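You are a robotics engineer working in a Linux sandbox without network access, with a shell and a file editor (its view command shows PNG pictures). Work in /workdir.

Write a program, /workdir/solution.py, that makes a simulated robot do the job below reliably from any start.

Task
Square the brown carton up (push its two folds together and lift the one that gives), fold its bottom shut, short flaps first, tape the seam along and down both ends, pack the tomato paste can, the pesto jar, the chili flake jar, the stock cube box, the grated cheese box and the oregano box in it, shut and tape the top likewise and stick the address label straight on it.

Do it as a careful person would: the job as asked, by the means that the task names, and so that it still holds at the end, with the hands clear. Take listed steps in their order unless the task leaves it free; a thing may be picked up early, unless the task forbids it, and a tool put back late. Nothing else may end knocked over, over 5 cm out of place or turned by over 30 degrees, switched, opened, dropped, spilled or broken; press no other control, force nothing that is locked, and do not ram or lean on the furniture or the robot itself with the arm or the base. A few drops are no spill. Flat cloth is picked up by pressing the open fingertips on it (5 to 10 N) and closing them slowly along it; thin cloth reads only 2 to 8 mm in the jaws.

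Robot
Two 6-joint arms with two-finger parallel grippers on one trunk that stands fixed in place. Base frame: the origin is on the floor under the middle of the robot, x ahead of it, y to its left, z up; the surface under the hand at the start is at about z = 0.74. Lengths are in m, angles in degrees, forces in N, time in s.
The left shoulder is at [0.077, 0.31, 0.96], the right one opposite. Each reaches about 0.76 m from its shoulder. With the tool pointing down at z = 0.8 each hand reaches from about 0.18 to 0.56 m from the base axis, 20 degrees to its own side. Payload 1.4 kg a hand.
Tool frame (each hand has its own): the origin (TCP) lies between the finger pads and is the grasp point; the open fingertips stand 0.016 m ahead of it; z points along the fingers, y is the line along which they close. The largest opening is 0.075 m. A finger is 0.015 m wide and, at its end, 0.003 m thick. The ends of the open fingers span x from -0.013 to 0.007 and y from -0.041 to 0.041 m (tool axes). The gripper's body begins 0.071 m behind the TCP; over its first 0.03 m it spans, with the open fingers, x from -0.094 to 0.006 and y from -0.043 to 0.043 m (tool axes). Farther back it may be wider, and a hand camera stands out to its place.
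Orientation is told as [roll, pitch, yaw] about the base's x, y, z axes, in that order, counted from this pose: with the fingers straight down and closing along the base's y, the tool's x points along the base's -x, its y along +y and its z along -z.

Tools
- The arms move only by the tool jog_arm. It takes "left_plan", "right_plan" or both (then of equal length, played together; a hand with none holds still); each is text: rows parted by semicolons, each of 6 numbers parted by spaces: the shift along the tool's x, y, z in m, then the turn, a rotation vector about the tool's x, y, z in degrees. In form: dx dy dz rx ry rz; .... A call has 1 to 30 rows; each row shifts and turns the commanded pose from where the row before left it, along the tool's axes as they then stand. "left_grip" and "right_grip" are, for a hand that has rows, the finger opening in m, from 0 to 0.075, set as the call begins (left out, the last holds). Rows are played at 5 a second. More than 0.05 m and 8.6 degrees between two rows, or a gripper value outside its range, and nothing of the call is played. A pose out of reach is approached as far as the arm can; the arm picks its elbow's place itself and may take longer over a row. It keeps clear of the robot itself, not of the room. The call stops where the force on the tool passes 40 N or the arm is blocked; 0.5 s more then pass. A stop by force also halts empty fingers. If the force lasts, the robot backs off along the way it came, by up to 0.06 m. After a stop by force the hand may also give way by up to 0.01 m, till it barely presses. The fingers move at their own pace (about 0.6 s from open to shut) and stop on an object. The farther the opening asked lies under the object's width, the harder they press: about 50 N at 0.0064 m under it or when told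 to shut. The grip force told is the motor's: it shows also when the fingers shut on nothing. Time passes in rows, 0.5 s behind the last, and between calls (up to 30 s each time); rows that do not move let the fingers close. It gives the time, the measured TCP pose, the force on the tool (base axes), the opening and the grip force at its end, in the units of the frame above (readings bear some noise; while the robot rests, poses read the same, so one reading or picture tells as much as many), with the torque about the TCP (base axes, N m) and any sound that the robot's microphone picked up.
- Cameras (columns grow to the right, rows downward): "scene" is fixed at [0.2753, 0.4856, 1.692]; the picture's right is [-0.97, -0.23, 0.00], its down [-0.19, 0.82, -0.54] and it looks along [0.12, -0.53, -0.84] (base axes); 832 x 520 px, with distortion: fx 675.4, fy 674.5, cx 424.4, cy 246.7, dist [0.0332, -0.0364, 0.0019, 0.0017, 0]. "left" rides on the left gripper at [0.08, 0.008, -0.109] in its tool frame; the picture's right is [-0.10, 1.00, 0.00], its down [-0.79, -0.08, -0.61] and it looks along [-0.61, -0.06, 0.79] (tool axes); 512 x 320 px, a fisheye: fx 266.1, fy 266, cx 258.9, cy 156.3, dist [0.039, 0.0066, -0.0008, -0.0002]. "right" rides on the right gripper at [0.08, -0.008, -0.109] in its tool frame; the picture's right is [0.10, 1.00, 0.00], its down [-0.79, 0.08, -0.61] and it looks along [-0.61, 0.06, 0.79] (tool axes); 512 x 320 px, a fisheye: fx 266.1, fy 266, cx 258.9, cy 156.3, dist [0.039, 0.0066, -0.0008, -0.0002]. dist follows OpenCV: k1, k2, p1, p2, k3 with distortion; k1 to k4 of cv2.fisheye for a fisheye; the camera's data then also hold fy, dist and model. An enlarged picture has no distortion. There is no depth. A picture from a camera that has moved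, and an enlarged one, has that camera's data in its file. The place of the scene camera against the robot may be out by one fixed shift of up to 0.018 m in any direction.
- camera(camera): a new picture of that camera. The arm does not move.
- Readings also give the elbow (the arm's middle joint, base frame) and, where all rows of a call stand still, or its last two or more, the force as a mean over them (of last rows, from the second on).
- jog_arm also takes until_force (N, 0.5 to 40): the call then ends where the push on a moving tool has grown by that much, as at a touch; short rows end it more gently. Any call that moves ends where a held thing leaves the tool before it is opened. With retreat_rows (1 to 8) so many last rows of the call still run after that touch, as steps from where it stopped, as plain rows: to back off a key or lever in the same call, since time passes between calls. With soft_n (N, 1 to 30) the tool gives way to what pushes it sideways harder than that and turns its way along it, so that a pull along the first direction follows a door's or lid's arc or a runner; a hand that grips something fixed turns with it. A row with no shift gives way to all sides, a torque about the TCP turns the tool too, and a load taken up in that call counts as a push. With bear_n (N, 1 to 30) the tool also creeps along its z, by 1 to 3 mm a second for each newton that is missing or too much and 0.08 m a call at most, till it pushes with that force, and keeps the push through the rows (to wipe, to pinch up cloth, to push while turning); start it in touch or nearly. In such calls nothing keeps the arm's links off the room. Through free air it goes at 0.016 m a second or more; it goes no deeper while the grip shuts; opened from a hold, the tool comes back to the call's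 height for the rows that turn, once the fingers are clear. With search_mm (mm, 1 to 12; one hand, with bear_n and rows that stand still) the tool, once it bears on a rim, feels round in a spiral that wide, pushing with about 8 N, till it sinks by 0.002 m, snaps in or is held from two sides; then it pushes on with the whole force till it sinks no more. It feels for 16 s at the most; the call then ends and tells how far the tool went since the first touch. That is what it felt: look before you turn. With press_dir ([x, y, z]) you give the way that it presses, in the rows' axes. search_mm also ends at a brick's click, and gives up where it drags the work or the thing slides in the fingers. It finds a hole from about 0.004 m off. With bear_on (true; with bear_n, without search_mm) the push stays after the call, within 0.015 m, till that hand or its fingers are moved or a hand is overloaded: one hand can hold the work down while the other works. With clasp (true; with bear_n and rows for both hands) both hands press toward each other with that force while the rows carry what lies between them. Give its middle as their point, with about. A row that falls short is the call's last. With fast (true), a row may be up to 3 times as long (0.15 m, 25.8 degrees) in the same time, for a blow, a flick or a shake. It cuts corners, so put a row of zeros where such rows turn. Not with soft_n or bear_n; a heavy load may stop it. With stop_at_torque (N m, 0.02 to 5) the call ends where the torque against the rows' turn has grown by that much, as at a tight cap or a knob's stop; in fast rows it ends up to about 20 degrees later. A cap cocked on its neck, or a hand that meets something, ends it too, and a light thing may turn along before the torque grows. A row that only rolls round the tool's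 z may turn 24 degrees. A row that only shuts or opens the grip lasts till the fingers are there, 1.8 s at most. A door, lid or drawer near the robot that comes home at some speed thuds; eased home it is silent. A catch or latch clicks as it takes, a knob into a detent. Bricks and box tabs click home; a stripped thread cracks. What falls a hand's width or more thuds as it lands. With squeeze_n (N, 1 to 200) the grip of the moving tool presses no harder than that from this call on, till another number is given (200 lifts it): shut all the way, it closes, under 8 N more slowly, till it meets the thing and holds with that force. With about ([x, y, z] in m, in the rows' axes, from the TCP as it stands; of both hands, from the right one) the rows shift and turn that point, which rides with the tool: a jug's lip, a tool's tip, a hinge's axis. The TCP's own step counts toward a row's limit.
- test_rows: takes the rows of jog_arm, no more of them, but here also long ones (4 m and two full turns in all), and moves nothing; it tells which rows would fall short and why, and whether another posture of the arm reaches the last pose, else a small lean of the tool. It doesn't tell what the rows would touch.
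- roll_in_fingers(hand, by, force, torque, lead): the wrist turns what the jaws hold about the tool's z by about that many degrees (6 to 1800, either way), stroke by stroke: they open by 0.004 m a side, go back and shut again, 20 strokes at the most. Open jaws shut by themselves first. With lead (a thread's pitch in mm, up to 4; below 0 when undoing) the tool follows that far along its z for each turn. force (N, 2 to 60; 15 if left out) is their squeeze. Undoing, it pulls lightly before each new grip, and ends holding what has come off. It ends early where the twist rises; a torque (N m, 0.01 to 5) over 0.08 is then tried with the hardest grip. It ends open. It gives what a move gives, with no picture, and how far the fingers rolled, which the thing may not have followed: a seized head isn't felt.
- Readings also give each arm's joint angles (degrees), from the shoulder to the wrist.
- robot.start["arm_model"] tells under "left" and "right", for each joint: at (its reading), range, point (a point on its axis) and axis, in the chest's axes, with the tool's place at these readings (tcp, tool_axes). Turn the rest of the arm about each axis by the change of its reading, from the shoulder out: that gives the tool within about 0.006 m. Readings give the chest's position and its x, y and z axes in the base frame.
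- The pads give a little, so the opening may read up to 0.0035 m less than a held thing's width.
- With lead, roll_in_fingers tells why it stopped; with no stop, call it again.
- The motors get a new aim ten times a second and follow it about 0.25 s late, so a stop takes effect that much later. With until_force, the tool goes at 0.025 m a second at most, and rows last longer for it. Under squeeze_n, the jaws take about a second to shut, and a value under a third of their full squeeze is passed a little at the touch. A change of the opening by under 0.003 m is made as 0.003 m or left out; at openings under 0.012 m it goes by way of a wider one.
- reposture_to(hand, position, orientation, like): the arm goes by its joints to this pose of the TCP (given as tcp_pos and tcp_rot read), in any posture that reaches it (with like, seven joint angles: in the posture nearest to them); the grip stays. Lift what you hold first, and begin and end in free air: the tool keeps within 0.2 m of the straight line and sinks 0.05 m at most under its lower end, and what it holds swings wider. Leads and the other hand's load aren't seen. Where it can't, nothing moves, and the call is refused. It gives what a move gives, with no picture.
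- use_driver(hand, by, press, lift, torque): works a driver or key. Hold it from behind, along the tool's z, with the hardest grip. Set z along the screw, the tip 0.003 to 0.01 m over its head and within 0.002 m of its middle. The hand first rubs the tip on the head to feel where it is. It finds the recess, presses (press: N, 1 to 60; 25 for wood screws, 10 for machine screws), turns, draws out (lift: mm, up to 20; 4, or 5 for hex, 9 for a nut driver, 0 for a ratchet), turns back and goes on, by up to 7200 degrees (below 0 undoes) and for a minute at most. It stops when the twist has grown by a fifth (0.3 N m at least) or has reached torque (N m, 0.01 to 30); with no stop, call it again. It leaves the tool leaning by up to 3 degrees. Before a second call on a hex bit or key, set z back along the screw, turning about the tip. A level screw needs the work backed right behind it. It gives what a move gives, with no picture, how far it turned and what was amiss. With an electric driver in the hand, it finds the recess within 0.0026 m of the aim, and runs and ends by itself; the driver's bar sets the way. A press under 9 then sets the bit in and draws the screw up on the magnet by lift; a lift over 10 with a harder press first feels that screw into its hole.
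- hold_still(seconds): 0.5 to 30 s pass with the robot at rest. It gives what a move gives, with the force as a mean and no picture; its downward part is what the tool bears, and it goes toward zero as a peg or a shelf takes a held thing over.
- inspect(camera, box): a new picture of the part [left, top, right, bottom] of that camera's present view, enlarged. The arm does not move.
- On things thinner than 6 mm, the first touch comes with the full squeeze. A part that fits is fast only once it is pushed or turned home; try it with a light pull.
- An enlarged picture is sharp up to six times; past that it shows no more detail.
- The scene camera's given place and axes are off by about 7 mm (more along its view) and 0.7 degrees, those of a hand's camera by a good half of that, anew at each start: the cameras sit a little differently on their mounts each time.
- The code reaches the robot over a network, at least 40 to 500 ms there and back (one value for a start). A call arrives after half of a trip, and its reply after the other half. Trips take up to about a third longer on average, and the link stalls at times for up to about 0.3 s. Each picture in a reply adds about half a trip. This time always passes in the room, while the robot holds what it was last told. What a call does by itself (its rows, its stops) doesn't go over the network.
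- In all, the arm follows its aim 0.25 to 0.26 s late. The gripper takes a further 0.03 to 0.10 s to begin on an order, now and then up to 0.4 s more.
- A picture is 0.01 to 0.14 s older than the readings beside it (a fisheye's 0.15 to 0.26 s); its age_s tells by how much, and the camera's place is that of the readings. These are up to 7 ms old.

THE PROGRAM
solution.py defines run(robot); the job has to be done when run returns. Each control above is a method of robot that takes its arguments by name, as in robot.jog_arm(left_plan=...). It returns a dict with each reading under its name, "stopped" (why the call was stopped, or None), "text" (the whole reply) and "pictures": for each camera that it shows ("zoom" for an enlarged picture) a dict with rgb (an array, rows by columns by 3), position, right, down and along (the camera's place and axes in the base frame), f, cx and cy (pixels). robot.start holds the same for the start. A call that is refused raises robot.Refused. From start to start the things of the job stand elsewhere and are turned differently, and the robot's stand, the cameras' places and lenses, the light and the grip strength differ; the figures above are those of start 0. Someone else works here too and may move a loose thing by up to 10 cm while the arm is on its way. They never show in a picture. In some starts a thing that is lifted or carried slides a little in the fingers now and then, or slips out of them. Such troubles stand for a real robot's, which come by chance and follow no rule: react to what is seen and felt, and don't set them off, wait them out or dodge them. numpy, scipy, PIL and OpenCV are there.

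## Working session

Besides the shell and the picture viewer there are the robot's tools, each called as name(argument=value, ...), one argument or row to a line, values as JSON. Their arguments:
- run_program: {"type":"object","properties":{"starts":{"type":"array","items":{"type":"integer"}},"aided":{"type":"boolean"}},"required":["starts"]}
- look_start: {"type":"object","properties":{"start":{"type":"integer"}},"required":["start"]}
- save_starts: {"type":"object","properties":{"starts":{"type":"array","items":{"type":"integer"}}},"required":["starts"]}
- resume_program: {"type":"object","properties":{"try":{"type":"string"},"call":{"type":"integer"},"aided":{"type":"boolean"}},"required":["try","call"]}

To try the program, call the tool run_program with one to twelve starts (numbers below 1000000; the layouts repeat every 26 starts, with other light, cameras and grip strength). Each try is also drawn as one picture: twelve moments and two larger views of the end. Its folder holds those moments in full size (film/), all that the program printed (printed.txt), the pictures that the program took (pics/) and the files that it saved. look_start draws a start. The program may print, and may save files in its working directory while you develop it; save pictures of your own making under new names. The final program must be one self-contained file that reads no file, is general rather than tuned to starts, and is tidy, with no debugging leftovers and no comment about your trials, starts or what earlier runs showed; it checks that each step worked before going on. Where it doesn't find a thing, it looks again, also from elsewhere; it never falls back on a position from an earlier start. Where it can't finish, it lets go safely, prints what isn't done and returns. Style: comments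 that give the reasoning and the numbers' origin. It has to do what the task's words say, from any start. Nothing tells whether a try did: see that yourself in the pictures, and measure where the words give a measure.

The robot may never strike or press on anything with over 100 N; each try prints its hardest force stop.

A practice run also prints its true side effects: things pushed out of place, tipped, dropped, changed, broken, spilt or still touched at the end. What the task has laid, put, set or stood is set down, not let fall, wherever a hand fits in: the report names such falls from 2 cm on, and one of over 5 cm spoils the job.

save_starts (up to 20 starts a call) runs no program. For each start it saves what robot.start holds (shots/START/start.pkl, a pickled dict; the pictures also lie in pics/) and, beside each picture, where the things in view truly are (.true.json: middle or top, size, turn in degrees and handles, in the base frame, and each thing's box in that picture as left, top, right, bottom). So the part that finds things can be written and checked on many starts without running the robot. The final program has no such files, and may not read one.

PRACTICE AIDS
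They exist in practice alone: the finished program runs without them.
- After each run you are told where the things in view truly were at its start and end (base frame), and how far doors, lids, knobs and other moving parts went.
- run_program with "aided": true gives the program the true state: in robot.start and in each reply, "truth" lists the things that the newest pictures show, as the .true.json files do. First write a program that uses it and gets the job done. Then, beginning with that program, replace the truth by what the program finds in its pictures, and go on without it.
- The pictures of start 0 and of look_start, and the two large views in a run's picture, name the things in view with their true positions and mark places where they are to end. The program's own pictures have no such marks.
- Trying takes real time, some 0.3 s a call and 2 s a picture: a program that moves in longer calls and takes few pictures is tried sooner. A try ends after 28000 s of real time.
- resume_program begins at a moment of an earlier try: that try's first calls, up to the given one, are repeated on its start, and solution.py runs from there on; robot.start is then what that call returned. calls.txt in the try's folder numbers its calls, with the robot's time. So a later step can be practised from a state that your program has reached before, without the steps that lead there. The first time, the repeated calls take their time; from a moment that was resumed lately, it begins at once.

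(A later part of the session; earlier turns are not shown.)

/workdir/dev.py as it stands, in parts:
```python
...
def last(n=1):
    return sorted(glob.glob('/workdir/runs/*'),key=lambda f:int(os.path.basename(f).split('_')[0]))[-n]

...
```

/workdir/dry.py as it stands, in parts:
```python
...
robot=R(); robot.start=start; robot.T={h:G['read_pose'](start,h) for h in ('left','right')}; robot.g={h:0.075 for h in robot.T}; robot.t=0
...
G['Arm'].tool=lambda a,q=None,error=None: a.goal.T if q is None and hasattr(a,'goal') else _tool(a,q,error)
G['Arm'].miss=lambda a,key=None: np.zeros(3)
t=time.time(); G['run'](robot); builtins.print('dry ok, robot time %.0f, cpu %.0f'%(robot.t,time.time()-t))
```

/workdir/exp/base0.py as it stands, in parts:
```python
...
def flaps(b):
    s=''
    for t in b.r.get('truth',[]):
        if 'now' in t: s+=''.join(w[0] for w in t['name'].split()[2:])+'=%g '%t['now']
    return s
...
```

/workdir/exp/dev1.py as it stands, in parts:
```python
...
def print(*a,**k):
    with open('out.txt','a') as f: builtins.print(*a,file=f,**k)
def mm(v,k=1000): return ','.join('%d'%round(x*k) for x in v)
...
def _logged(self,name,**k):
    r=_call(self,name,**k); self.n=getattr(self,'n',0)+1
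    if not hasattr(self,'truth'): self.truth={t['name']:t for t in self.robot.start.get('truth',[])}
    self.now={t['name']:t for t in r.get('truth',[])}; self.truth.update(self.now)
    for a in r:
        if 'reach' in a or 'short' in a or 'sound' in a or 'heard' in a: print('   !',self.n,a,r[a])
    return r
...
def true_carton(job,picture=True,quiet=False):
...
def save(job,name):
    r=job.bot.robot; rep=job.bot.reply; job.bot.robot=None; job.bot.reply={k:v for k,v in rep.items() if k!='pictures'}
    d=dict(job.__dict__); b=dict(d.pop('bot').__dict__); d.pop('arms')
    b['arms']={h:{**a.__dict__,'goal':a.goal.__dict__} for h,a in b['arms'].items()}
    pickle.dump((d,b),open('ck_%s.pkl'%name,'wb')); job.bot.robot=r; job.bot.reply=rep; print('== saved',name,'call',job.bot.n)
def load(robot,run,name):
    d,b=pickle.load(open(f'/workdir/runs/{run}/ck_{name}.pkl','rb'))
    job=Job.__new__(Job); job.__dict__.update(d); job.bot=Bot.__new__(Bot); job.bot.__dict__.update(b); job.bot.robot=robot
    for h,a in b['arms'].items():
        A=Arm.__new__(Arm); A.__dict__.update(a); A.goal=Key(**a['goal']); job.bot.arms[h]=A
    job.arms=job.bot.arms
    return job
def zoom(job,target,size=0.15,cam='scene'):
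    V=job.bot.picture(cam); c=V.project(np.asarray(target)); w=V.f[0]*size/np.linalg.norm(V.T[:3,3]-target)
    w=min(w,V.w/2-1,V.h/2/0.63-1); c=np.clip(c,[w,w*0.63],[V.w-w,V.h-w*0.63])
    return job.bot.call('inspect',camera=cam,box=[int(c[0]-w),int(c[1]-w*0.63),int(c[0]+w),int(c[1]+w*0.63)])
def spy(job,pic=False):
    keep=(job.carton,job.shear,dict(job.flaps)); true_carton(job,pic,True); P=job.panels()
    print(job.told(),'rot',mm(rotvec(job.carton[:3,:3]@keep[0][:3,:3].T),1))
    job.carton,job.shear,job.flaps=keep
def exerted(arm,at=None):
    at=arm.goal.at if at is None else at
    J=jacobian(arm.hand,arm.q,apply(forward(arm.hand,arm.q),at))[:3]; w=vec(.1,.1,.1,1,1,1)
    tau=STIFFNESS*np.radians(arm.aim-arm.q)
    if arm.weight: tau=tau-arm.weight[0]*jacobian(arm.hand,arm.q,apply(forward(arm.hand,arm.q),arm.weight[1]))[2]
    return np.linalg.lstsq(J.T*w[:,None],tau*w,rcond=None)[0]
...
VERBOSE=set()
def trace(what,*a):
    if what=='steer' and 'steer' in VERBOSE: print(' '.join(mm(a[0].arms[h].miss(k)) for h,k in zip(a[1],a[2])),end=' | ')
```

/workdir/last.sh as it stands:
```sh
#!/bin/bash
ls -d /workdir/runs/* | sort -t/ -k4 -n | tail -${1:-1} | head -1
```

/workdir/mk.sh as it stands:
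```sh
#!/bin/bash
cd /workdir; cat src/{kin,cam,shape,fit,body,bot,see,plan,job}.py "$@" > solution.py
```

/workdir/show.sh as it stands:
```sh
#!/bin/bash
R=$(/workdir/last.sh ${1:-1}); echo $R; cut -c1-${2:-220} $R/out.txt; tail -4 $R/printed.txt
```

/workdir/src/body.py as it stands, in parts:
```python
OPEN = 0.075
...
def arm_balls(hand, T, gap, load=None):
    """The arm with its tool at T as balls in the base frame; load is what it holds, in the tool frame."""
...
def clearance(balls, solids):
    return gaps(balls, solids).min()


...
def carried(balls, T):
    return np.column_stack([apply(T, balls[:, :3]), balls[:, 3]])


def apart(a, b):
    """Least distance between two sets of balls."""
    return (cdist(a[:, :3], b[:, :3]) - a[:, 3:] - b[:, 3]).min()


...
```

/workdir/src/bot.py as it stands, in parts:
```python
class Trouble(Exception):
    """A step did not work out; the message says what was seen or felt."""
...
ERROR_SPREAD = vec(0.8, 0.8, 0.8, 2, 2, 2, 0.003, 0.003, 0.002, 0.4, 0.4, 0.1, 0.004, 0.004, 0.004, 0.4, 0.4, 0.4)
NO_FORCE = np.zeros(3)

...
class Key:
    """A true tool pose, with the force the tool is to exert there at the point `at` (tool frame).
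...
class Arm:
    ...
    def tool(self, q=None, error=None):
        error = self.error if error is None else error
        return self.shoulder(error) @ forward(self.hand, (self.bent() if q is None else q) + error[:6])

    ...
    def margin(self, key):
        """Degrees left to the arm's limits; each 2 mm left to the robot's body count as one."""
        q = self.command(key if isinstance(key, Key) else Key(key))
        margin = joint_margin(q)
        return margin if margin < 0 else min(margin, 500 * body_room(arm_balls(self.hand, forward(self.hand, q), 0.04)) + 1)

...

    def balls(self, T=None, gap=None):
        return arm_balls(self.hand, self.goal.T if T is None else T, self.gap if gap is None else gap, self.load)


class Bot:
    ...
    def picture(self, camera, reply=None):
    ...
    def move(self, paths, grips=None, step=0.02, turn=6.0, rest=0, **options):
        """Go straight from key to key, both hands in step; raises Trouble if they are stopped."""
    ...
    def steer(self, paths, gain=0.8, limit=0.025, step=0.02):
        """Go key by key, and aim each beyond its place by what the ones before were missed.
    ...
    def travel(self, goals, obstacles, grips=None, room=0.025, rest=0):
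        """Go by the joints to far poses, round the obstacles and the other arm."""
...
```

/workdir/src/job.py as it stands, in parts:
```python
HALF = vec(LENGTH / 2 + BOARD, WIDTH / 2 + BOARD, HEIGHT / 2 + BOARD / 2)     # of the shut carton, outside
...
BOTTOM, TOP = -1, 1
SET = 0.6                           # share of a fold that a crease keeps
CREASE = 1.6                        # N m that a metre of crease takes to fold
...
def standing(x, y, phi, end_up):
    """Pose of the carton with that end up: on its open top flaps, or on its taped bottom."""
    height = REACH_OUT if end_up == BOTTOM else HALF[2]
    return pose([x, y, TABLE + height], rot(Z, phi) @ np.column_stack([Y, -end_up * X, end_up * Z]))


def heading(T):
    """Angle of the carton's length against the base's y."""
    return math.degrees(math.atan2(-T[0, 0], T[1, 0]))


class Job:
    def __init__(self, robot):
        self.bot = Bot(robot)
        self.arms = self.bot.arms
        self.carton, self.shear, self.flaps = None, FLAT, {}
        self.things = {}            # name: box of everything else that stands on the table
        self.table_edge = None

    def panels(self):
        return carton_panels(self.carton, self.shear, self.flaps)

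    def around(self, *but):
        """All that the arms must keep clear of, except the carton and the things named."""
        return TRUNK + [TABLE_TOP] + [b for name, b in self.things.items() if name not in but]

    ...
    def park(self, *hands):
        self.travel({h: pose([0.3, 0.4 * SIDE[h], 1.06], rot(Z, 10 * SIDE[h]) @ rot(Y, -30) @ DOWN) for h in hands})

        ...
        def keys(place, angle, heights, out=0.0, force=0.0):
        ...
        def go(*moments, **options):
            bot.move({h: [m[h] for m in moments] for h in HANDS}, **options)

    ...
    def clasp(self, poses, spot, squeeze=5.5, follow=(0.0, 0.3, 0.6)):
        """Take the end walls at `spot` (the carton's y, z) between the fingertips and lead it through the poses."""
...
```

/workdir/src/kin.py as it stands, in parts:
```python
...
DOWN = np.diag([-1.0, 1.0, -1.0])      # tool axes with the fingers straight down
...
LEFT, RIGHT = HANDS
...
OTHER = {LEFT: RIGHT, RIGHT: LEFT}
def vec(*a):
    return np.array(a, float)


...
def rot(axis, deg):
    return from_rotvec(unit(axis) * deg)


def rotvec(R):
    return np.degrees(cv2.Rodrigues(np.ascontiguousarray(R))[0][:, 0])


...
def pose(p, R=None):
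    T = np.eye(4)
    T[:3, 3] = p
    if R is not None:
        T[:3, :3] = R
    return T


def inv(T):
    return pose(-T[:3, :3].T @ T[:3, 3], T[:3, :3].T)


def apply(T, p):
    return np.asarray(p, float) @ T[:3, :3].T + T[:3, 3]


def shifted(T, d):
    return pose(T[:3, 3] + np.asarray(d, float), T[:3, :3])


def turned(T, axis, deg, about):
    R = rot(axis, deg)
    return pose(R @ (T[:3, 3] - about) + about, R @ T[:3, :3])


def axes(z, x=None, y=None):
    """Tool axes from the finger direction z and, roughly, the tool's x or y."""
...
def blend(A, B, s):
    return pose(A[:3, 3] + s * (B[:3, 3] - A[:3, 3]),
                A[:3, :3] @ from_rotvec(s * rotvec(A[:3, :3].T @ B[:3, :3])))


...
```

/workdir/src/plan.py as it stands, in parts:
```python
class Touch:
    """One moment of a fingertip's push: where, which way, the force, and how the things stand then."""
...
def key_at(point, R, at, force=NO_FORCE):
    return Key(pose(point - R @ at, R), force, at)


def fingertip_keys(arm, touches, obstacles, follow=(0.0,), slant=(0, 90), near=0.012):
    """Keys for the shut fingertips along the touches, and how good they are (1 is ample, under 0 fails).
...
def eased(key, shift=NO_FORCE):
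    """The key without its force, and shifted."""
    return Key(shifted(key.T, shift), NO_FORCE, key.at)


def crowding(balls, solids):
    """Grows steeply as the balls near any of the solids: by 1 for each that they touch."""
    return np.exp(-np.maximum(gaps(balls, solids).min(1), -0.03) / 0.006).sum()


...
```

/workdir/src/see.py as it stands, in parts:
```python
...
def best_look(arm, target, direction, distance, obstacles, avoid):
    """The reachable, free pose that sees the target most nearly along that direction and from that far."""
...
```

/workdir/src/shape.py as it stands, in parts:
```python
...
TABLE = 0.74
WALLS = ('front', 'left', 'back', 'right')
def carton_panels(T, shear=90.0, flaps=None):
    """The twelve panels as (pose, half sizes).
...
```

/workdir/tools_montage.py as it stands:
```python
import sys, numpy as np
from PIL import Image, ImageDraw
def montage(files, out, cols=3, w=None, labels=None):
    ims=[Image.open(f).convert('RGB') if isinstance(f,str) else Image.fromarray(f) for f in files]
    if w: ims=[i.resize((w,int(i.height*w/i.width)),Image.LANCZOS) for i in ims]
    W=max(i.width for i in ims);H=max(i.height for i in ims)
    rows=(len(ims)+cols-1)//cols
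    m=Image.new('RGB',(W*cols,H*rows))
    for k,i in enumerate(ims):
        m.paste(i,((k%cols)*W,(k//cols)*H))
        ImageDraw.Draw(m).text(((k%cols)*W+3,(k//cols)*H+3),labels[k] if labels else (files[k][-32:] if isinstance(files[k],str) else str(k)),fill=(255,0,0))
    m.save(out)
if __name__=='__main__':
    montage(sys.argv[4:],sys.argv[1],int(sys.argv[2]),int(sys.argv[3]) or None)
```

```bash
cd /workdir && cat > src/tape.py <<'E'


# The tape gun in its own frame, which is the tool's frame for a plain grip on the handle from above.
ROLLER, ROLLER_RADIUS, ROLL, ROLL_RADIUS = vec(0.189, 0.03, -0.006), 0.014, vec(0.085, -0.025, -0.006), 0.058
GUN = np.array([(x, 0, -0.006, 0.017) for x in np.arange(-0.095, 0.02, 0.015)]
               + [(*(ROLL + rot(Z, a) @ vec(0.032, 0, z)), 0.026) for a in range(0, 360, 36) for z in (-0.008, 0.008)]
               + [(x, y, z, r) for x, y, r in ((0.189, 0.03, 0.014), (0.165, 0.02, 0.014), (0.18, 0.0, 0.012))
                  for z in (-0.024, -0.006, 0.012)])
GUN_WEIGHT, GUN_MIDDLE, HANDLE = 4.5, vec(0.07, -0.015, -0.006), 0.022
GUN_HEIGHT = TABLE + 0.032          # of that frame while the gun lies on its board


def gun_solids(F):
    """Handle, roll and head of the gun lying at F."""
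    return {'gun handle': (F @ pose((-0.04, 0, -0.006)), vec(0.072, 0.014, 0.017)),
            'gun roll': (F @ pose(ROLL), vec(ROLL_RADIUS, 0, 0.029)),
            'gun head': (F @ pose((0.17, 0.012, -0.006)), vec(0.035, 0.033, 0.029))}


def least_tilt(arm, *frames):
    """The least lean of the hand along the handle with which it reaches the gun at these places."""
    for tilt in range(0, 36, 3):
        grip = pose(NO_SHIFT, rot(Y, -tilt))
        if min(arm.margin(shifted(F @ grip, h * Z)) for F in frames for h in (0, 0.05)) > 3:
            return tilt
    raise Trouble('the tape gun lies out of reach')


def take_gun(job, tilt):
    arm, grip = job.arms[RIGHT], pose(NO_SHIFT, rot(Y, -tilt))
    T = job.gun @ grip
    job.travel({RIGHT: shifted(T, 0.075 * Z - 0.02 * job.gun[:3, 0] * 0)}, {RIGHT: 0.06})
    job.bot.steer({RIGHT: [Key(shifted(T, h * Z)) for h in (0.045, 0.02, 0.0)]})
    job.bot.move({RIGHT: [arm.goal]}, {RIGHT: 0.0}, rest=5)
    print('gun gap', arm.gap)
    if abs(arm.gap - HANDLE) > 0.004:
        raise Trouble('the fingers did not close on the handle of the tape gun')
    for name in gun_solids(job.gun):
        job.things.pop(name, None)
    arm.load, arm.weight = carried(GUN, inv(grip)), (GUN_WEIGHT, apply(inv(grip), GUN_MIDDLE))
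    return grip


def lay_gun(job, F, grip):
    """Lower the gun from just over F onto its board and let go."""
    arm, T = job.arms[RIGHT], F @ grip
    job.bot.steer({RIGHT: [Key(shifted(T, h * Z)) for h in (0.015, 0.008, 0.003)]}, step=0.01)
    arm.weight = None
    job.bot.move({RIGHT: [T]}, step=0.004)
    job.bot.move({RIGHT: [T]}, {RIGHT: 0.06}, rest=4)
    arm.load, job.gun = None, F
    job.things.update(gun_solids(F))
    job.bot.move({RIGHT: [shifted(T, 0.075 * Z)]})


def shift_gun(job, F):
    """Move the gun a little on its board."""
    start = job.gun
    grip = take_gun(job, least_tilt(job.arms[RIGHT], start, F))
    job.bot.move({RIGHT: [shifted(start @ grip, 0.015 * Z), shifted(F @ grip, 0.015 * Z)]}, step=0.01)
    lay_gun(job, F, grip)


def nearer_place(job):
    """The nearest place on its board where the hand can take the gun from straight above."""
    others = job.around('gun board', *gun_solids(job.gun))[3:] + job.panels()
    options = []
    for along, aside, turn in itertools.product(np.arange(0, 0.071, 0.01), (0, 0.01, 0.02), range(0, 26, 5)):
        F = turned(job.gun @ pose((along, -aside, 0)), Z, -turn, apply(job.gun, ROLL + (along, -aside, 0)))
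        if min(job.arms[RIGHT].margin(shifted(F, h * Z)) for h in (0, 0.05)) > 5:
            options.append((along + aside + turn / 500 + 0.1 * crowding(carried(GUN, F), others), F))
    return min(options, key=first)[1]


def roller_keys(carton, grip):
    """The roller's way in three parts: up the right wall and onto the flaps, along the seam, down the left wall.

    The gun is drawn handle first, at 10 to 105 degrees to the card: steeper, its blade touches.
    Tape takes from about 4 N on, and a roller that pushes over an edge drags the carton along.
    """
    u, ahead = sideways(carton)
    wall, top = HALF[0] + ROLLER_RADIUS, HALF[2] + ROLLER_RADIUS + 0.001

    def key(s, h, angle, force=NO_FORCE, firm=NO_FORCE):
        R = axes(ahead, x=-rot(ahead, angle) @ u) @ grip[:3, :3]
        k = key_at(carton[:3, 3] + s * u + h * Z, R, apply(inv(grip), ROLLER), force)
        k.firm = firm
        return k

    low = -0.012                    # 65 mm under the edge
    up = [key(-wall - 0.02, low, 100), key(-wall, low, 100, firm=u), key(-wall, low, 100, 7 * u, u)]
    up += [key(-wall, h, 100, 6 * u + 2 * Z, u) for h in (0.002, 0.018, 0.034, 0.048)]
    up += [key(0.004 - wall, top - 0.003, 100, 3 * u + 2 * Z), key(0.014 - wall, top + 0.001, 100, 3 * u + Z),
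           key(-0.112, top, 100, 4 * u - 5 * Z, Z), key(-0.098, top, 95, 4 * u - 9 * Z, Z), key(-0.08, top, 90, 4 * u - 10 * Z, Z)]
    along = [key(s, top, np.interp(s, (-0.08, 0, 0.1), (90, 58, 32)), 4 * u - 10 * Z, Z) for s in np.linspace(-0.06, 0.1, 8)]
    along += [key(0.106, top, 24, 2 * u - 8 * Z, Z), key(0.11, top, 15, 2 * u - 5 * Z, Z), key(0.117, top, 15),
              key(0.13, top + 0.002, 15), key(wall + 0.005, top - 0.003, 15), key(wall + 0.008, 0.045, 15), key(wall + 0.006, 0.04, 15)]
    down = [key(wall, 0.04, 15, -f * u, u) for f in (0, 2, 4, 6)]
    down += [key(wall, h, 15, -6 * u - Z, u) for h in np.arange(0.032, -0.02, -0.008)] + [key(wall, -0.016, 15, -2 * u, u)]
    cut = [key(wall, -0.016, a, -u, u) for a in (24, 32, 38, 44, 50)] + [key(wall + 0.03, -0.01, 50), key(wall + 0.04, 0.06, 45)]
    return up, along, down, cut


def plan_tape(job, carton, grip, floor=0.0):
    """Keys of both hands for taping the carton at that place, and their merit."""
    right, left = job.arms[RIGHT], job.arms[LEFT]
    u, ahead = sideways(carton)
    parts = up, along, down, cut = roller_keys(carton, grip)
    probes = [up[0], up[2], up[6], up[-1], along[3], along[7], along[-1], down[3], down[-2], cut[4], cut[-1]]
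    merit = min(right.margin(k) for k in probes) / 8
    if merit <= floor:
        return merit, None
    balls = [arm_balls(RIGHT, k.T, HANDLE, carried(GUN, inv(grip))) for k in probes]
    others = job.around('goods board', 'gun board', *gun_solids(job.gun))
    merit = min(merit, min(clearance(b, others) for b in balls) / 0.012)
    if merit <= floor:
        return merit, None

    # The left hand first holds both long flaps down, a fingertip on each, till the tape has taken hold of them.
    top = carton[:3, 3] + HALF[2] * Z

    def straddle(pitch, twist):
        R = rot(Z, twist) @ axes(rot(ahead, -pitch) @ -Z, y=ahead)
        return [key_at(top + h * Z, R, vec(0.007, 0, 0.016), -f * Z) for h, f in ((0.07, 0), (0.04, 0), (0.02, 8), (0.001, 16))]

    def room(keys):
        own = [arm_balls(LEFT, k.T, OPEN) for k in keys[::3]]
        return min(min(left.margin(k) for k in keys[::3]) / 10, (min(apart(own[1], b) for b in balls[:4]) - 0.01) / 0.02,
                   clearance(own[1], others) / 0.02)

    hold = max((straddle(p, t) for p in (35, 25, 45) for t in (0, -15, 15, -30)), key=lambda k: min(room(k), 1.2))
    # Later it presses on the taped top, or the roller would push the carton away from the last wall.
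    touch = Touch(top + 0.01 * u + 0.045 * ahead * 0, -Z, -12 * Z, carton_panels(carton, 90.0, SHUT))
    touch.avoid = np.vstack(balls[6:9])
    press, value = fingertip_keys(left, [touch], others)
    print('tape merits %.2f %.2f %.2f' % (merit, room(hold), value))
    return min(merit, room(hold), value), (parts, hold, press[0])


def tape(job, end):
    bot, arm = job.bot, job.arms[RIGHT]
    u, ahead = sideways(job.carton)
    tilt = 0
    grip = pose(NO_SHIFT, rot(Y, -tilt))
    merit, ((up, along, down, cut), hold, press) = plan_tape(job, job.carton, grip)
    job.travel({LEFT: hold[0].T}, {LEFT: OPEN})
    bot.move({LEFT: hold[1:]}, step=0.01)
    job.flaps.update({(w, end): 90.0 for w in WALLS})
    trace('spy', job)
    home = job.gun
    take_gun(job, tilt)
    bot.move({RIGHT: [shifted(home @ grip, 0.03 * Z), shifted(home @ grip, 0.09 * Z) @ pose((0.03, 0, 0))]}, step=0.01)
    over = arm.goal.T
    job.travel({RIGHT: up[0].T})
    bot.steer({RIGHT: up}, 0.6, 0.035, 0.008)
    trace('spy', job)
    bot.move({LEFT: [eased(hold[-1]), eased(hold[-1], 0.05 * Z + 0.03 * u)]})
    job.park(LEFT)
    bot.steer({RIGHT: along}, 0.6, 0.035, 0.008)
    trace('spy', job)
    job.travel({LEFT: eased(press, 0.02 * Z).T}, {LEFT: 0.0})
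    bot.move({LEFT: [eased(press, -0.003 * Z), press]}, step=0.008)
    bot.steer({RIGHT: down}, 0.6, 0.035, 0.008)
    trace('spy', job)
    bot.move({LEFT: [eased(press), eased(press, 0.02 * Z)]})
    job.park(LEFT)
    bot.steer({RIGHT: cut}, 0.6, 0.035, 0.008)
    job.travel({RIGHT: over})
    bot.move({RIGHT: [shifted(home @ grip, 0.03 * Z)]})
    lay_gun(job, home, grip)
E
python3 - <<'E'
s=open('/workdir/src/job.py').read()
s=s.replace('''class Job:''','''def sideways(T):
    """The level directions along the carton to the robot's left, and across it away from the robot."""
    Q = rot(Z, heading(T))
    return Q[:, 1], Q[:, 0]


class Job:''',1).replace("SET = 0.6 ","SHUT = {(wall, end): 90.0 for wall in WALLS for end in (BOTTOM, TOP)}\nSET = 0.6 ")
open('/workdir/src/job.py','w').write(s)
s=open('/workdir/src/bot.py').read().replace("NO_FORCE = np.zeros(3)","NO_FORCE = NO_SHIFT = np.zeros(3)"); open('/workdir/src/bot.py','w').write(s)
s=open('/workdir/exp/dev1.py').read()
s+='''    if what=='spy': spy(a[0],True)
    if what=='steer' and 'gun' in VERBOSE:
        k=a[2][0]; arm=a[0].arms[RIGHT]; J=VERBOSE_JOB[0]; u,ah=sideways(J.carton); F=exerted(arm)
        print(mm([(apply(arm.tool(),k.at)-J.carton[:3,3])@d for d in (u,ah,Z)]),'F',mm([F@u,F@ah,F[2]],1),end=' | ')
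VERBOSE_JOB=[None]
def true_gun(job):
    t=job.bot.truth['red tape gun']; job.things.pop('red tape gun',None); job.things.pop('gun',None)
    job.gun=pose(vec(*t['centre'])+rot(Z,t['yaw']-90)@vec(0.019,-0.049,-0.006),rot(Z,t['yaw']-180)@DOWN); job.things.update(gun_solids(job.gun))
    if 'packing board' in job.things: job.things['gun board']=job.things.pop('packing board')
def look(job,hand,target,direction,dist,size=None):
    T=best_look(job.arms[hand],np.asarray(target),direction,dist,job.around()+job.panels(),job.arms[OTHER[hand]].balls())
    job.travel({hand:T},rest=2)
    return zoom(job,np.asarray(target),size,hand) if size else job.bot.picture(hand)
'''
s=s.replace("if 'reach' in a or 'short' in a or 'sound' in a or 'heard' in a: print('   !',self.n,a,r[a])","if 'reach' in a or 'short' in a: print('   !',self.n,a,r[a])\n        elif 'sound' in a or 'heard' in a: print('<%s>'%str(r[a])[:30],end='')")
open('/workdir/exp/dev1.py','w').write(s)
E
sed -i 's/plan,job}/plan,job,tape}/' mk.sh
cat > exp/h2.py <<'E'
def run(robot):
    job=load(robot,'076_start7','long'); bot=job.bot; VERBOSE_JOB[0]=job
    for a in job.arms.values(): a.goal=Key(a.goal.T)
    true_gun(job); print(list(job.things)); home=job.gun
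    T=job.carton
    job.clasp([blend(T,standing(0.5,-0.12,12,TOP),s) for s in np.linspace(0,1,6)],(0,0.0),12)
    job.park(LEFT,RIGHT); true_carton(job)
    F=nearer_place(job); print('nearer',mm(F[:3,3]-home[:3,3]),rotvec(F[:3,:3]@home[:3,:3].T)); shift_gun(job,F)
    job.park(RIGHT); bot.picture(RIGHT); true_gun(job); print('gun off',mm(job.gun[:3,3]-F[:3,3]),rotvec(job.gun[:3,:3]@F[:3,:3].T)); save(job,'near')
    VERBOSE.add('gun'); tape(job,TOP); VERBOSE.clear(); true_carton(job); save(job,'taped')
    u,ah=sideways(job.carton); c=job.carton[:3,3]
    look(job,RIGHT,c-0.07*u+0.03*Z,u-0.7*Z,0.3,0.16); job.park(RIGHT)
    look(job,LEFT,c+0.07*u+0.03*Z,-u-0.7*Z,0.3,0.16)
E
./mk.sh exp/dev1.py exp/h2.py && python3 dry.py 7 && cut -c1-200 tmp/dry/out.txt | grep -v "|" 
```

```text
Traceback (most recent call last):
  File "/workdir/dry.py", line 44, in <module>
    t=time.time(); G['run'](robot); builtins.print('dry ok, robot time %.0f, cpu %.0f'%(robot.t,time.time()-t))
                   ~~~~~~~~^^^^^^^
  File "/workdir/solution.py", line 1616, in run
    F=nearer_place(job); print('nearer',mm(F[:3,3]-home[:3,3]),rotvec(F[:3,:3]@home[:3,:3].T)); shift_gun(job,F)
                                                                                                ~~~~~~~~~^^^^^^^
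  File "/workdir/solution.py", line 1396, in shift_gun
    grip = take_gun(job, least_tilt(job.arms[RIGHT], start, F))
  File "/workdir/solution.py", line 1374, in take_gun
    raise Trouble('the fingers did not close on the handle of the tape gun')
Trouble: the fingers did not close on the handle of the tape gun
```

```bash
cd /workdir && python3 - <<'E'
s=open('src/bot.py').read()
s=s.replace('''    def balls(self, T=None''','''    def holds(self, width):
        """Whether the fingers stand on something that wide; the pads give by up to 3.5 mm."""
        return -0.005 < self.gap - width < 0.003

    def balls(self, T=None''')
open('src/bot.py','w').write(s)
s=open('src/tape.py').read().replace("if abs(arm.gap - HANDLE) > 0.004:","if not arm.holds(HANDLE):"); open('src/tape.py','w').write(s)
s=open('dry.py').read().replace("G['Arm'].miss=","G['Arm'].holds=lambda a,w:True\nG['Arm'].miss="); open('dry.py','w').write(s)
E
./mk.sh exp/dev1.py exp/h2.py && python3 dry.py 7 2>&1 | tail -5 && cut -c1-200 tmp/dry/out.txt | grep -v "|"
```

```text
    self.bot.travel(goals, self.around() + self.panels(), grips, rest=rest)
    ~~~~~~~~~~~~~~~^^^^^^^^^^^^^^^^^^^^^^^^^^^^^^^^^^^^^^^^^^^^^^^^^^^^^^^^
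  File "/workdir/solution.py", line 725, in travel
    raise Trouble('no free way for the %s hand to %s' % (hand, np.round(goals[hand][:3, 3], 2)))
Trouble: no free way for the right hand to [ 0.42 -0.68  0.85]
['goods board', 'stand', 'gun handle', 'gun roll', 'gun head', 'gun board']
left merit 1.9656583098948228 [ 0.519 -0.454 -0.724] [ 0.495 -0.482 -0.723] [ 0.007 -0.003  0.016]
right merit 2.0 [ 0.113  0.651 -0.751] [ 0.181  0.634 -0.752] [0.007 0.003 0.016]
felt {'left': np.float64(0.0), 'right': np.float64(0.0)}
t8
t9
nearer -23,26,0 [  0.   0. -15.]
gun gap 0.0
gun off 23,-26,0 [ 0.  0. 15.]
== saved near call 493
tape merits 1.79 1.67 2.00
```

```bash
cd /workdir && python3 - <<'E'
import pickle
T=pickle.load(open('runs/076_start7/ck_long.pkl','rb'))[1]['truth']
print([(k,v['centre'],v.get('yaw')) for k,v in T.items() if 'brown' not in k])
E
sed -i "s/bot.picture(RIGHT); true_gun(job); print/bot.picture(RIGHT); hasattr(robot,'g') and 'g' in robot.__dict__ or true_gun(job); print/" exp/h2.py; ./mk.sh exp/dev1.py exp/h2.py && python3 dry.py 7 2>&1 | tail -5 && cut -c1-200 tmp/dry/out.txt | grep -v "|" | tail -4
```

```text
[('tomato paste can', [0.429, -0.03, 0.778], -104.0), ('pesto jar', [0.377, -0.079, 0.78], -7.0), ('chili flake jar', [0.398, -0.13, 0.778], 21.0), ('stock cube box', [0.475, -0.166, 0.762], 124.0), ('grated cheese box', [0.42, -0.188, 0.776], 106.0), ('oregano box', [0.442, -0.097, 0.768], -68.0), ('address label', [0.608, -0.493, 0.815], -89.0), ('red tape gun', [0.405, -0.63, 0.778], 90.0), ('packing board', [0.403, -0.628, 0.744], -90.0), ('goods board', [0.448, 0.19, 0.744], 88.0), ('blue t-shirt', [0.645, 0.406, 0.781], None), ('red napkin', [0.619, -0.708, 0.758], None), ('label feeder', [0.634, -0.492, 0.777], -89.0), ('carton leaflet',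 [0.815, -0.142, 0.873], -85.0)]
dry ok, robot time 154, cpu 4
gun gap 0.0
gun off 0,0,0 [0. 0. 0.]
== saved near call 493
tape merits 1.79 1.67 2.00
```

```bash
cd /workdir && sed -i "s/    true_gun(job); print(list(job.things)); home=job.gun/    true_things(job); true_gun(job); home=job.gun\n    for n in list(job.things):\n        if n.endswith(('jar','can','box')): job.things.pop(n)/" exp/h2.py; ./mk.sh exp/dev1.py exp/h2.py && python3 dry.py 7 2>&1 | tail -2
```

```text
dry ok, robot time 153, cpu 4
```

resume_program(
  try="076_start7",
  call=471,
  aided=true,
)

```text
start 7: the program ran to its end; ended at 1039 s after 107 calls; force stops 0; side effects: none; picture: runs/081_start7/film.png
truly, at the start (base frame, m): brown carton middle [0.451, -0.115, 0.742], turned -85.0 degrees; tomato paste can middle [0.545, 0.136, 0.78], turned 83.0 degrees; brown carton inside top [0.407, -0.119, 0.828], turned -85.0 degrees; pesto jar middle [0.447, 0.14, 0.782], turned 88.0 degrees; chili flake jar middle [0.349, 0.143, 0.784], turned 93.0 degrees; stock cube box middle [0.548, 0.236, 0.764], turned 87.0 degrees; grated cheese box middle [0.45, 0.24, 0.778], turned 92.0 degrees; oregano box middle [0.352, 0.243, 0.774], turned 86.0 degrees; address label middle [0.608, -0.493, 0.815], turned -89.0 degrees; brown carton front bottom flap middle [0.357, -0.123, 0.742], turned to 0.0 degrees (shut 90.0, open 0.0); brown carton left bottom flap middle [0.358, -0.088, 0.749], turned to 0.0 degrees (shut 90.0, open 0.0); brown carton back bottom flap middle [0.373, -0.293, 0.752], turned to 0.0 degrees (shut 90.0, open 0.0); brown carton left wall middle [0.448, -0.08, 0.749], turned to 2.0 degrees (shut 90.0, open 0.0); brown carton back wall middle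 [0.467, -0.284, 0.752], turned to 178.0 degrees (shut 90.0, open 0.0); brown carton left top flap middle [0.537, -0.072, 0.749], turned to 0.0 degrees (shut 90.0, open 0.0); brown carton front top flap middle [0.544, -0.106, 0.742], turned to 0.0 degrees (shut 90.0, open 0.0)
truly, at the end (base frame, m): brown carton middle [0.58, -0.104, 0.792], turned -79.0 degrees; address label middle [0.608, -0.493, 0.815], turned -89.0 degrees; brown carton left top flap middle [0.482, -0.046, 0.839], turned to 89.9 degrees (shut 90.0, open 0.0); brown carton left wall middle [0.472, -0.004, 0.792], turned to 87.8 degrees (shut 90.0, open 0.0); brown carton front top flap middle [0.538, -0.112, 0.843], turned to 90.1 degrees (shut 90.0, open 0.0); goods board middle [0.448, 0.19, 0.744], turned 88.0 degrees; brown carton left bottom flap middle [0.482, -0.046, 0.745], turned to 89.7 degrees (shut 90.0, open 0.0); brown carton back top flap middle [0.453, -0.135, 0.843], turned to 90.2 degrees (shut 90.0, open 0.0); brown carton back wall middle [0.411, -0.143, 0.792], turned to 92.2 degrees (shut 90.0, open 0.0); brown carton right top flap middle [0.509, -0.201, 0.839], turned to 89.9 degrees (shut 90.0, open 0.0); red tape gun middle [0.4, -0.582, 0.778], turned 90.0 degrees; brown carton right wall middle [0.519, -0.243, 0.792], turned to 87.8 degrees (shut 90.0, open 0.0); blue t-shirt middle [0.645, 0.406, 0.781], its own corners (two of the hem, then the upper outer ends) [[0.759, 0.408, 0.743], [0.645, 0.405, 0.741], [0.744, 0.481, 0.741], [0.723, 0.345, 0.741]], the middle of its top edge [0.524, 0.441, 0.743], 12% lying open; packing board middle [0.403, -0.628, 0.744], turned -90.0 degrees; carton leaflet middle [0.815, -0.142, 0.873], turned -85.0 degrees; label feeder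 middle [0.634, -0.492, 0.777], turned -89.0 degrees
truly, parts that move: brown carton front bottom flap turns from 90 (shut) to 0 (open) degrees: 0 at the start, 0 to 0 on the way, 0 at the end; brown carton left bottom flap turns from 90 (shut) to 0 (open) degrees: 0 at the start, 0 to 89.7 on the way, 89.7 at the end; brown carton back bottom flap turns from 90 (shut) to 0 (open) degrees: 0 at the start, 0 to 90 on the way, 90 at the end; brown carton left wall turns from 90 (shut) to 0 (open) degrees: 2 at the start, 2 to 87.8 on the way, 87.8 at the end; brown carton back wall turns from 90 (shut) to 0 (open) degrees: 178 at the start, 92.2 to 178 on the way, 92.2 at the end; brown carton left top flap turns from 90 (shut) to 0 (open) degrees: 0 at the start, 0 to 90 on the way, 89.9 at the end; brown carton front top flap turns from 90 (shut) to 0 (open) degrees: 0 at the start, 0 to 90.3 on the way, 90.1 at the end; brown carton back top flap turns from 90 (shut) to 0 (open) degrees: 52.5 at the start, 52.4 to 90.3 on the way, 90.2 at the end
```

```bash
cd /workdir && ./show.sh 40 900; ls $(./last.sh)/pics | tail -5
```

```text
/workdir/runs/064_start7
left merit 2.0 [-0.079 -0.574 -0.815] [-0.079 -0.574 -0.815] [ 0.007 -0.003  0.016]
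right merit 2.0 [ 0.472  0.601 -0.644] [ 0.472  0.601 -0.644] [0.007 0.003 0.016]
210 C 420,-106,876 rot 0,0,0 | on 125,-61,-6 d -1,1,1 F -3,-25,-21 | on -123,-59,-2 d 0,0,-3 F -45,-72,42
211 C 419,-105,876 rot 0,0,0 | on 120,-61,-5 d 0,2,0 F -6,-45,-31 | on -121,-58,-1 d 2,-2,-4 F -36,-42,30
212 C 419,-105,876 rot 0,0,0 | on 119,-60,-1 d 0,7,-4 F -12,-82,-44 | on -121,-55,2 d 4,-6,-7 F -35,-10,30
felt {'left': np.float64(-0.002966407616188133), 'right': np.float64(-0.0033590401945746548)}
213 C 421,-104,878 rot 0,1,0 | on 120,-60,-1 d 2,2,-1 F -5,-70,-4 | on -121,-62,1 d -1,1,-4 F -59,-33,53
214 C 424,-103,885 rot 1,4,1 | on 120,-60,-3 d 2,1,-1 F -7,-72,-9 | on -121,-69,-5 d -2,1,-4 F -37,-5,37

215 C 434,-102,893 rot 2,9,2 | on 120,-61,-3 d 2,1,0 F -8,-71,-12 | on -121,-73,-7 d -1,0,-3 F -33,8,28

216 C 442,-102,898 rot 2,13,2 | on 120,-62,-4 d 1,1,1 F -8,-80,-18 | on -121,-76,-10 d -1,0,-3 F -30,12,23

217 C 450,-102,903 rot 2,17,2 | on 120,-62,-5 d 1,1,1 F -6,-78,-16 | on -120,-79,-11 d 0,0,-2 F -25,20,20

218 C 447,-112,889 rot -2,10,11 | on 129,-34,-51 d 1,-5,6 F -2,-40,-8 | on -94,-90,-36 d -4,5,0 F -38,-37,34

219 C 441,-117,876 rot 0,0,19 | on 125,9,-80 d 2,-9,11 F -3,-14,-9 | on -80,-82,-72 d -7,7,2 F -18,-26,19

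220 C 441,-117,876 rot 0,0,19 | on 122,17,-85 d 2,-8,11 F -7,-26,-18 | on -82,-75,-76 d -6,8,2 F -38,-62,35

221 C 441,-117,876 rot 0,0,19 | on 118,26,-86 d 2,-9,10 F -6,-22,-14 | on -85,-68,-79 d -5,8,3 F -31,-50,27
enough
645_zoom.png
648_left.json
648_left.png
649_zoom.json
649_zoom.png
```

```bash
cd /workdir && cat show.sh last.sh; cat > last.sh <<'E'
#!/bin/bash
ls -d /workdir/runs/* | sort -V | tail -${1:-1} | head -1
E
cat > show.sh <<'E'
#!/bin/bash
d=$(/workdir/last.sh); echo $d; tail -${1:-30} $d/out.txt | cut -c1-${2:-220}
E
./show.sh 12 1200; d=$(./last.sh); z=$(ls $d/pics/*zoom.png | tail -2); python3 tools_montage.py tmp/m.png 2 640 $z
```

```text
#!/bin/bash
R=$(/workdir/last.sh ${1:-1}); echo $R; cut -c1-${2:-220} $R/out.txt; tail -4 $R/printed.txt
#!/bin/bash
ls -d /workdir/runs/* | sort -t/ -k4 -n | tail -${1:-1} | head -1
/workdir/runs/081_start7
nearer -10,50,0 [0. 0. 0.]
gun gap 0.0218
gun off 2,-1,0 [0. 0. 0.]
== saved near call 495
tape merits 1.80 1.67 2.00
498 t902 C580,-103,792 y-79 t90 bbf=90 btf=89.8 ftf=90.3 ltf=90 rtf=90 | l d=-6,7,1 | r d=3,-1,-3  sh88 rot 0,0,0
-485,-172,8 F 0,0,0 | -483,-175,-18 F -1,-1,2 | -485,-175,-35 F 0,0,0 | gun gap 0.0218
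-158,4,-11 F -2,-6,5 | -141,1,-12 F -1,-5,4 | <rip>-139,0,-12 F 6,-4,3 | <rip, snap, rip>-139,5,7 F 4,-6,5 | <rip>-139,3,19 F 3,-11,9 | <rip>-139,2,36 F 4,-9,7 | -139,0,49 F 4,-8,6 | <rip>-115,-5,67 F -1,-5,3 | -113,-6,66 F -2,-6,4 | -104,-6,65 F -1,-3,-3 | <rip>-89,-5,66 F -3,-8,-3 | <rip>-78,1,67 F -2,-7,-4 | 518 t933 C580,-104,792 y-79 t90 bbf=90 btf=90.3 ftf=90.3 ltf=90 rtf=90 | l d=-6,7,1 | r d=-9,28,-1  sh88 rot 0,0,0
<rip>-30,1,68 F -1,-8,-2 | -23,5,68 F 0,-5,-5 | <rip>-12,8,69 F 2,-7,-4 | <rip>8,6,69 F 3,-6,-6 | <rip>31,5,69 F 3,-6,-7 | <rip>52,3,69 F 4,-5,-7 | <rip>74,2,68 F 4,-4,-9 | <rip>96,0,68 F 3,-4,-10 | 99,-2,67 F 2,-3,-8 | 101,-5,67 F 1,-2,-5 | 103,-10,67 F 2,-3,0 | 125,-6,68 F 1,-1,0 | 141,-3,63 F 0,-1,0 | 145,-1,45 F 1,-1,0 | 143,-1,40 F 1,-1,0 | 536 t965 C580,-104,792 y-79 t90 bbf=90 btf=90.3 ftf=90.2 ltf=90 rtf=90 | l d=1,1,5 | r d=0,-1,-2  sh88 rot 0,0,0
136,-1,36 F 1,-1,1 | 133,-2,38 F 0,-1,1 | 132,-2,39 F -2,-1,1 | <rip>132,-2,40 F -4,-1,1 | <rip>132,-2,31 F -5,0,0 | 132,-2,25 F -5,1,0 | <rip>132,-1,15 F -5,0,0 | 132,0,8 F -5,0,0 | <snap, rip>132,0,0 F -5,0,0 | 132,0,-6 F -5,0,0 | <rip>132,0,-16 F -5,0,0 | 132,2,-17 F 0,-1,1 | 552 t987 C580,-104,792 y-79 t90 bbf=90 btf=90.3 ftf=90.2 ltf=90 rtf=90 | l d=-2,-1,2 | r d=-3,-6,-5  sh88 rot 0,0,0
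132,-2,-20 F 1,-2,1 | 132,0,-16 F 1,-2,1 | 131,-1,-18 F 1,-2,1 | 131,-1,-15 F 1,-2,1 | 133,2,-15 F 1,-3,1 | 169,4,-8 F 0,-2,1 | 179,0,56 F 0,-2,2 | <snap>-485,-172,-24 F -1,0,2 | -484,-175,-30 F -1,-1,3 | -486,-174,-31 F -1,0,0 | true carton 495,-120,791 phi 11.0 moved 0,0,-1 [-0.4 -0.4 -0.1] res 0.0003 571 t1024 C580,-104,792 y-79 t90 rtf=89.9 | l d=3,1,4 | r d=2,-2,-2  sh88
== saved taped call 571
```

View /workdir/tmp/m.png

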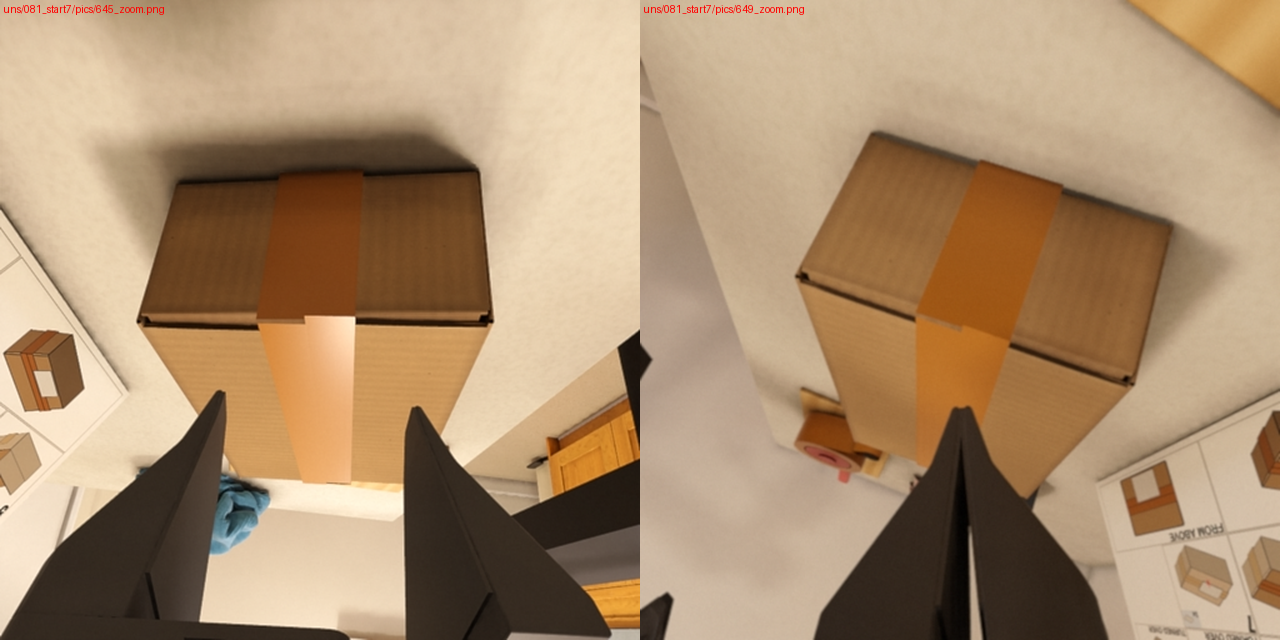

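```bash
cd /workdir
cat > exp/h3.py <<'E'
def run(robot):
    job=load(robot,'081_start7','taped'); bot=job.bot; VERBOSE_JOB[0]=job
    c=vec(0.57,-0.493,0.815)
    look(job,RIGHT,c,vec(0.5,-0.8,-0.35),0.2,0.08); look(job,RIGHT,c+0.03*X,vec(0.3,0,-1),0.2,0.1)
E
./mk.sh exp/dev1.py exp/h3.py && python3 dry.py 7 2>&1 | tail -2
```

```text
dry ok, robot time 7, cpu 0
```

resume_program(
  try="081_start7",
  call=571,
  aided=true,
)

```text
start 7: the program ran to its end; ended at 1034 s after 6 calls; force stops 0; side effects: none; picture: runs/082_start7/film.png
truly, at the start (base frame, m): brown carton middle [0.451, -0.115, 0.742], turned -85.0 degrees; tomato paste can middle [0.545, 0.136, 0.78], turned 83.0 degrees; brown carton inside top [0.407, -0.119, 0.828], turned -85.0 degrees; pesto jar middle [0.447, 0.14, 0.782], turned 88.0 degrees; chili flake jar middle [0.349, 0.143, 0.784], turned 93.0 degrees; stock cube box middle [0.548, 0.236, 0.764], turned 87.0 degrees; grated cheese box middle [0.45, 0.24, 0.778], turned 92.0 degrees; oregano box middle [0.352, 0.243, 0.774], turned 86.0 degrees; address label middle [0.608, -0.493, 0.815], turned -89.0 degrees; brown carton front bottom flap middle [0.357, -0.123, 0.742], turned to 0.0 degrees (shut 90.0, open 0.0); brown carton left bottom flap middle [0.358, -0.088, 0.749], turned to 0.0 degrees (shut 90.0, open 0.0); brown carton back bottom flap middle [0.373, -0.293, 0.752], turned to 0.0 degrees (shut 90.0, open 0.0); brown carton left wall middle [0.448, -0.08, 0.749], turned to 2.0 degrees (shut 90.0, open 0.0); brown carton back wall middle [0.467, -0.284, 0.752], turned to 178.0 degrees (shut 90.0, open 0.0); brown carton left top flap middle [0.537, -0.072, 0.749], turned to 0.0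 degrees (shut 90.0, open 0.0); brown carton front top flap middle [0.544, -0.106, 0.742], turned to 0.0 degrees (shut 90.0, open 0.0)
truly, at the end (base frame, m): brown carton middle [0.58, -0.104, 0.792], turned -79.0 degrees; chili flake jar middle [0.47, -0.138, 0.778], turned 10.0 degrees; stock cube box middle [0.539, -0.189, 0.762], turned 112.0 degrees; grated cheese box middle [0.481, -0.199, 0.776], turned 95.0 degrees; address label middle [0.608, -0.493, 0.815], turned -89.0 degrees; label feeder middle [0.634, -0.492, 0.777], turned -89.0 degrees; red tape gun middle [0.4, -0.576, 0.778], turned 90.0 degrees; brown carton right wall middle [0.519, -0.243, 0.792], turned to 87.8 degrees (shut 90.0, open 0.0); red napkin middle [0.619, -0.708, 0.758], its own corners [[0.614, -0.793, 0.741], [0.533, -0.675, 0.741], [0.562, -0.663, 0.741], [0.719, -0.675, 0.741]], 29% lying open; packing board middle [0.403, -0.628, 0.744], turned -90.0 degrees; brown carton right top flap middle [0.509, -0.201, 0.839], turned to 89.8 degrees (shut 90.0, open 0.0); brown carton back top flap middle [0.453, -0.135, 0.843], turned to 90.1 degrees (shut 90.0, open 0.0); brown carton front top flap middle [0.538, -0.112, 0.843], turned to 90.1 degrees (shut 90.0, open 0.0); brown carton back wall middle [0.411, -0.143, 0.792], turned to 92.2 degrees (shut 90.0, open 0.0); carton leaflet middle [0.815, -0.142, 0.873], turned -85.0 degrees; goods board middle [0.448, 0.19, 0.744], turned 88.0 degrees
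truly, parts that move: brown carton front bottom flap turns from 90 (shut) to 0 (open) degrees: 0 at the start, 0 to 0 on the way, 0 at the end; brown carton left bottom flap turns from 90 (shut) to 0 (open) degrees: 0 at the start, 0 to 0 on the way, 0 at the end; brown carton back bottom flap turns from 90 (shut) to 0 (open) degrees: 0 at the start, 0 to 90 on the way, 90 at the end; brown carton left wall turns from 90 (shut) to 0 (open) degrees: 2 at the start, 2 to 87.8 on the way, 87.8 at the end; brown carton back wall turns from 90 (shut) to 0 (open) degrees: 178 at the start, 92.2 to 178 on the way, 92.2 at the end; brown carton left top flap turns from 90 (shut) to 0 (open) degrees: 0 at the start, 0 to 90 on the way, 89.8 at the end; brown carton front top flap turns from 90 (shut) to 0 (open) degrees: 0 at the start, 0 to 90.3 on the way, 90.1 at the end; brown carton back top flap turns from 90 (shut) to 0 (open) degrees: 52.5 at the start, 52.4 to 90.3 on the way, 90.1 at the end
```

```bash
cd /workdir && d=$(./last.sh); z=$(ls $d/pics/*zoom.png | tail -2); python3 tools_montage.py tmp/m.png 2 560 $z
```

```text
(no output)
```

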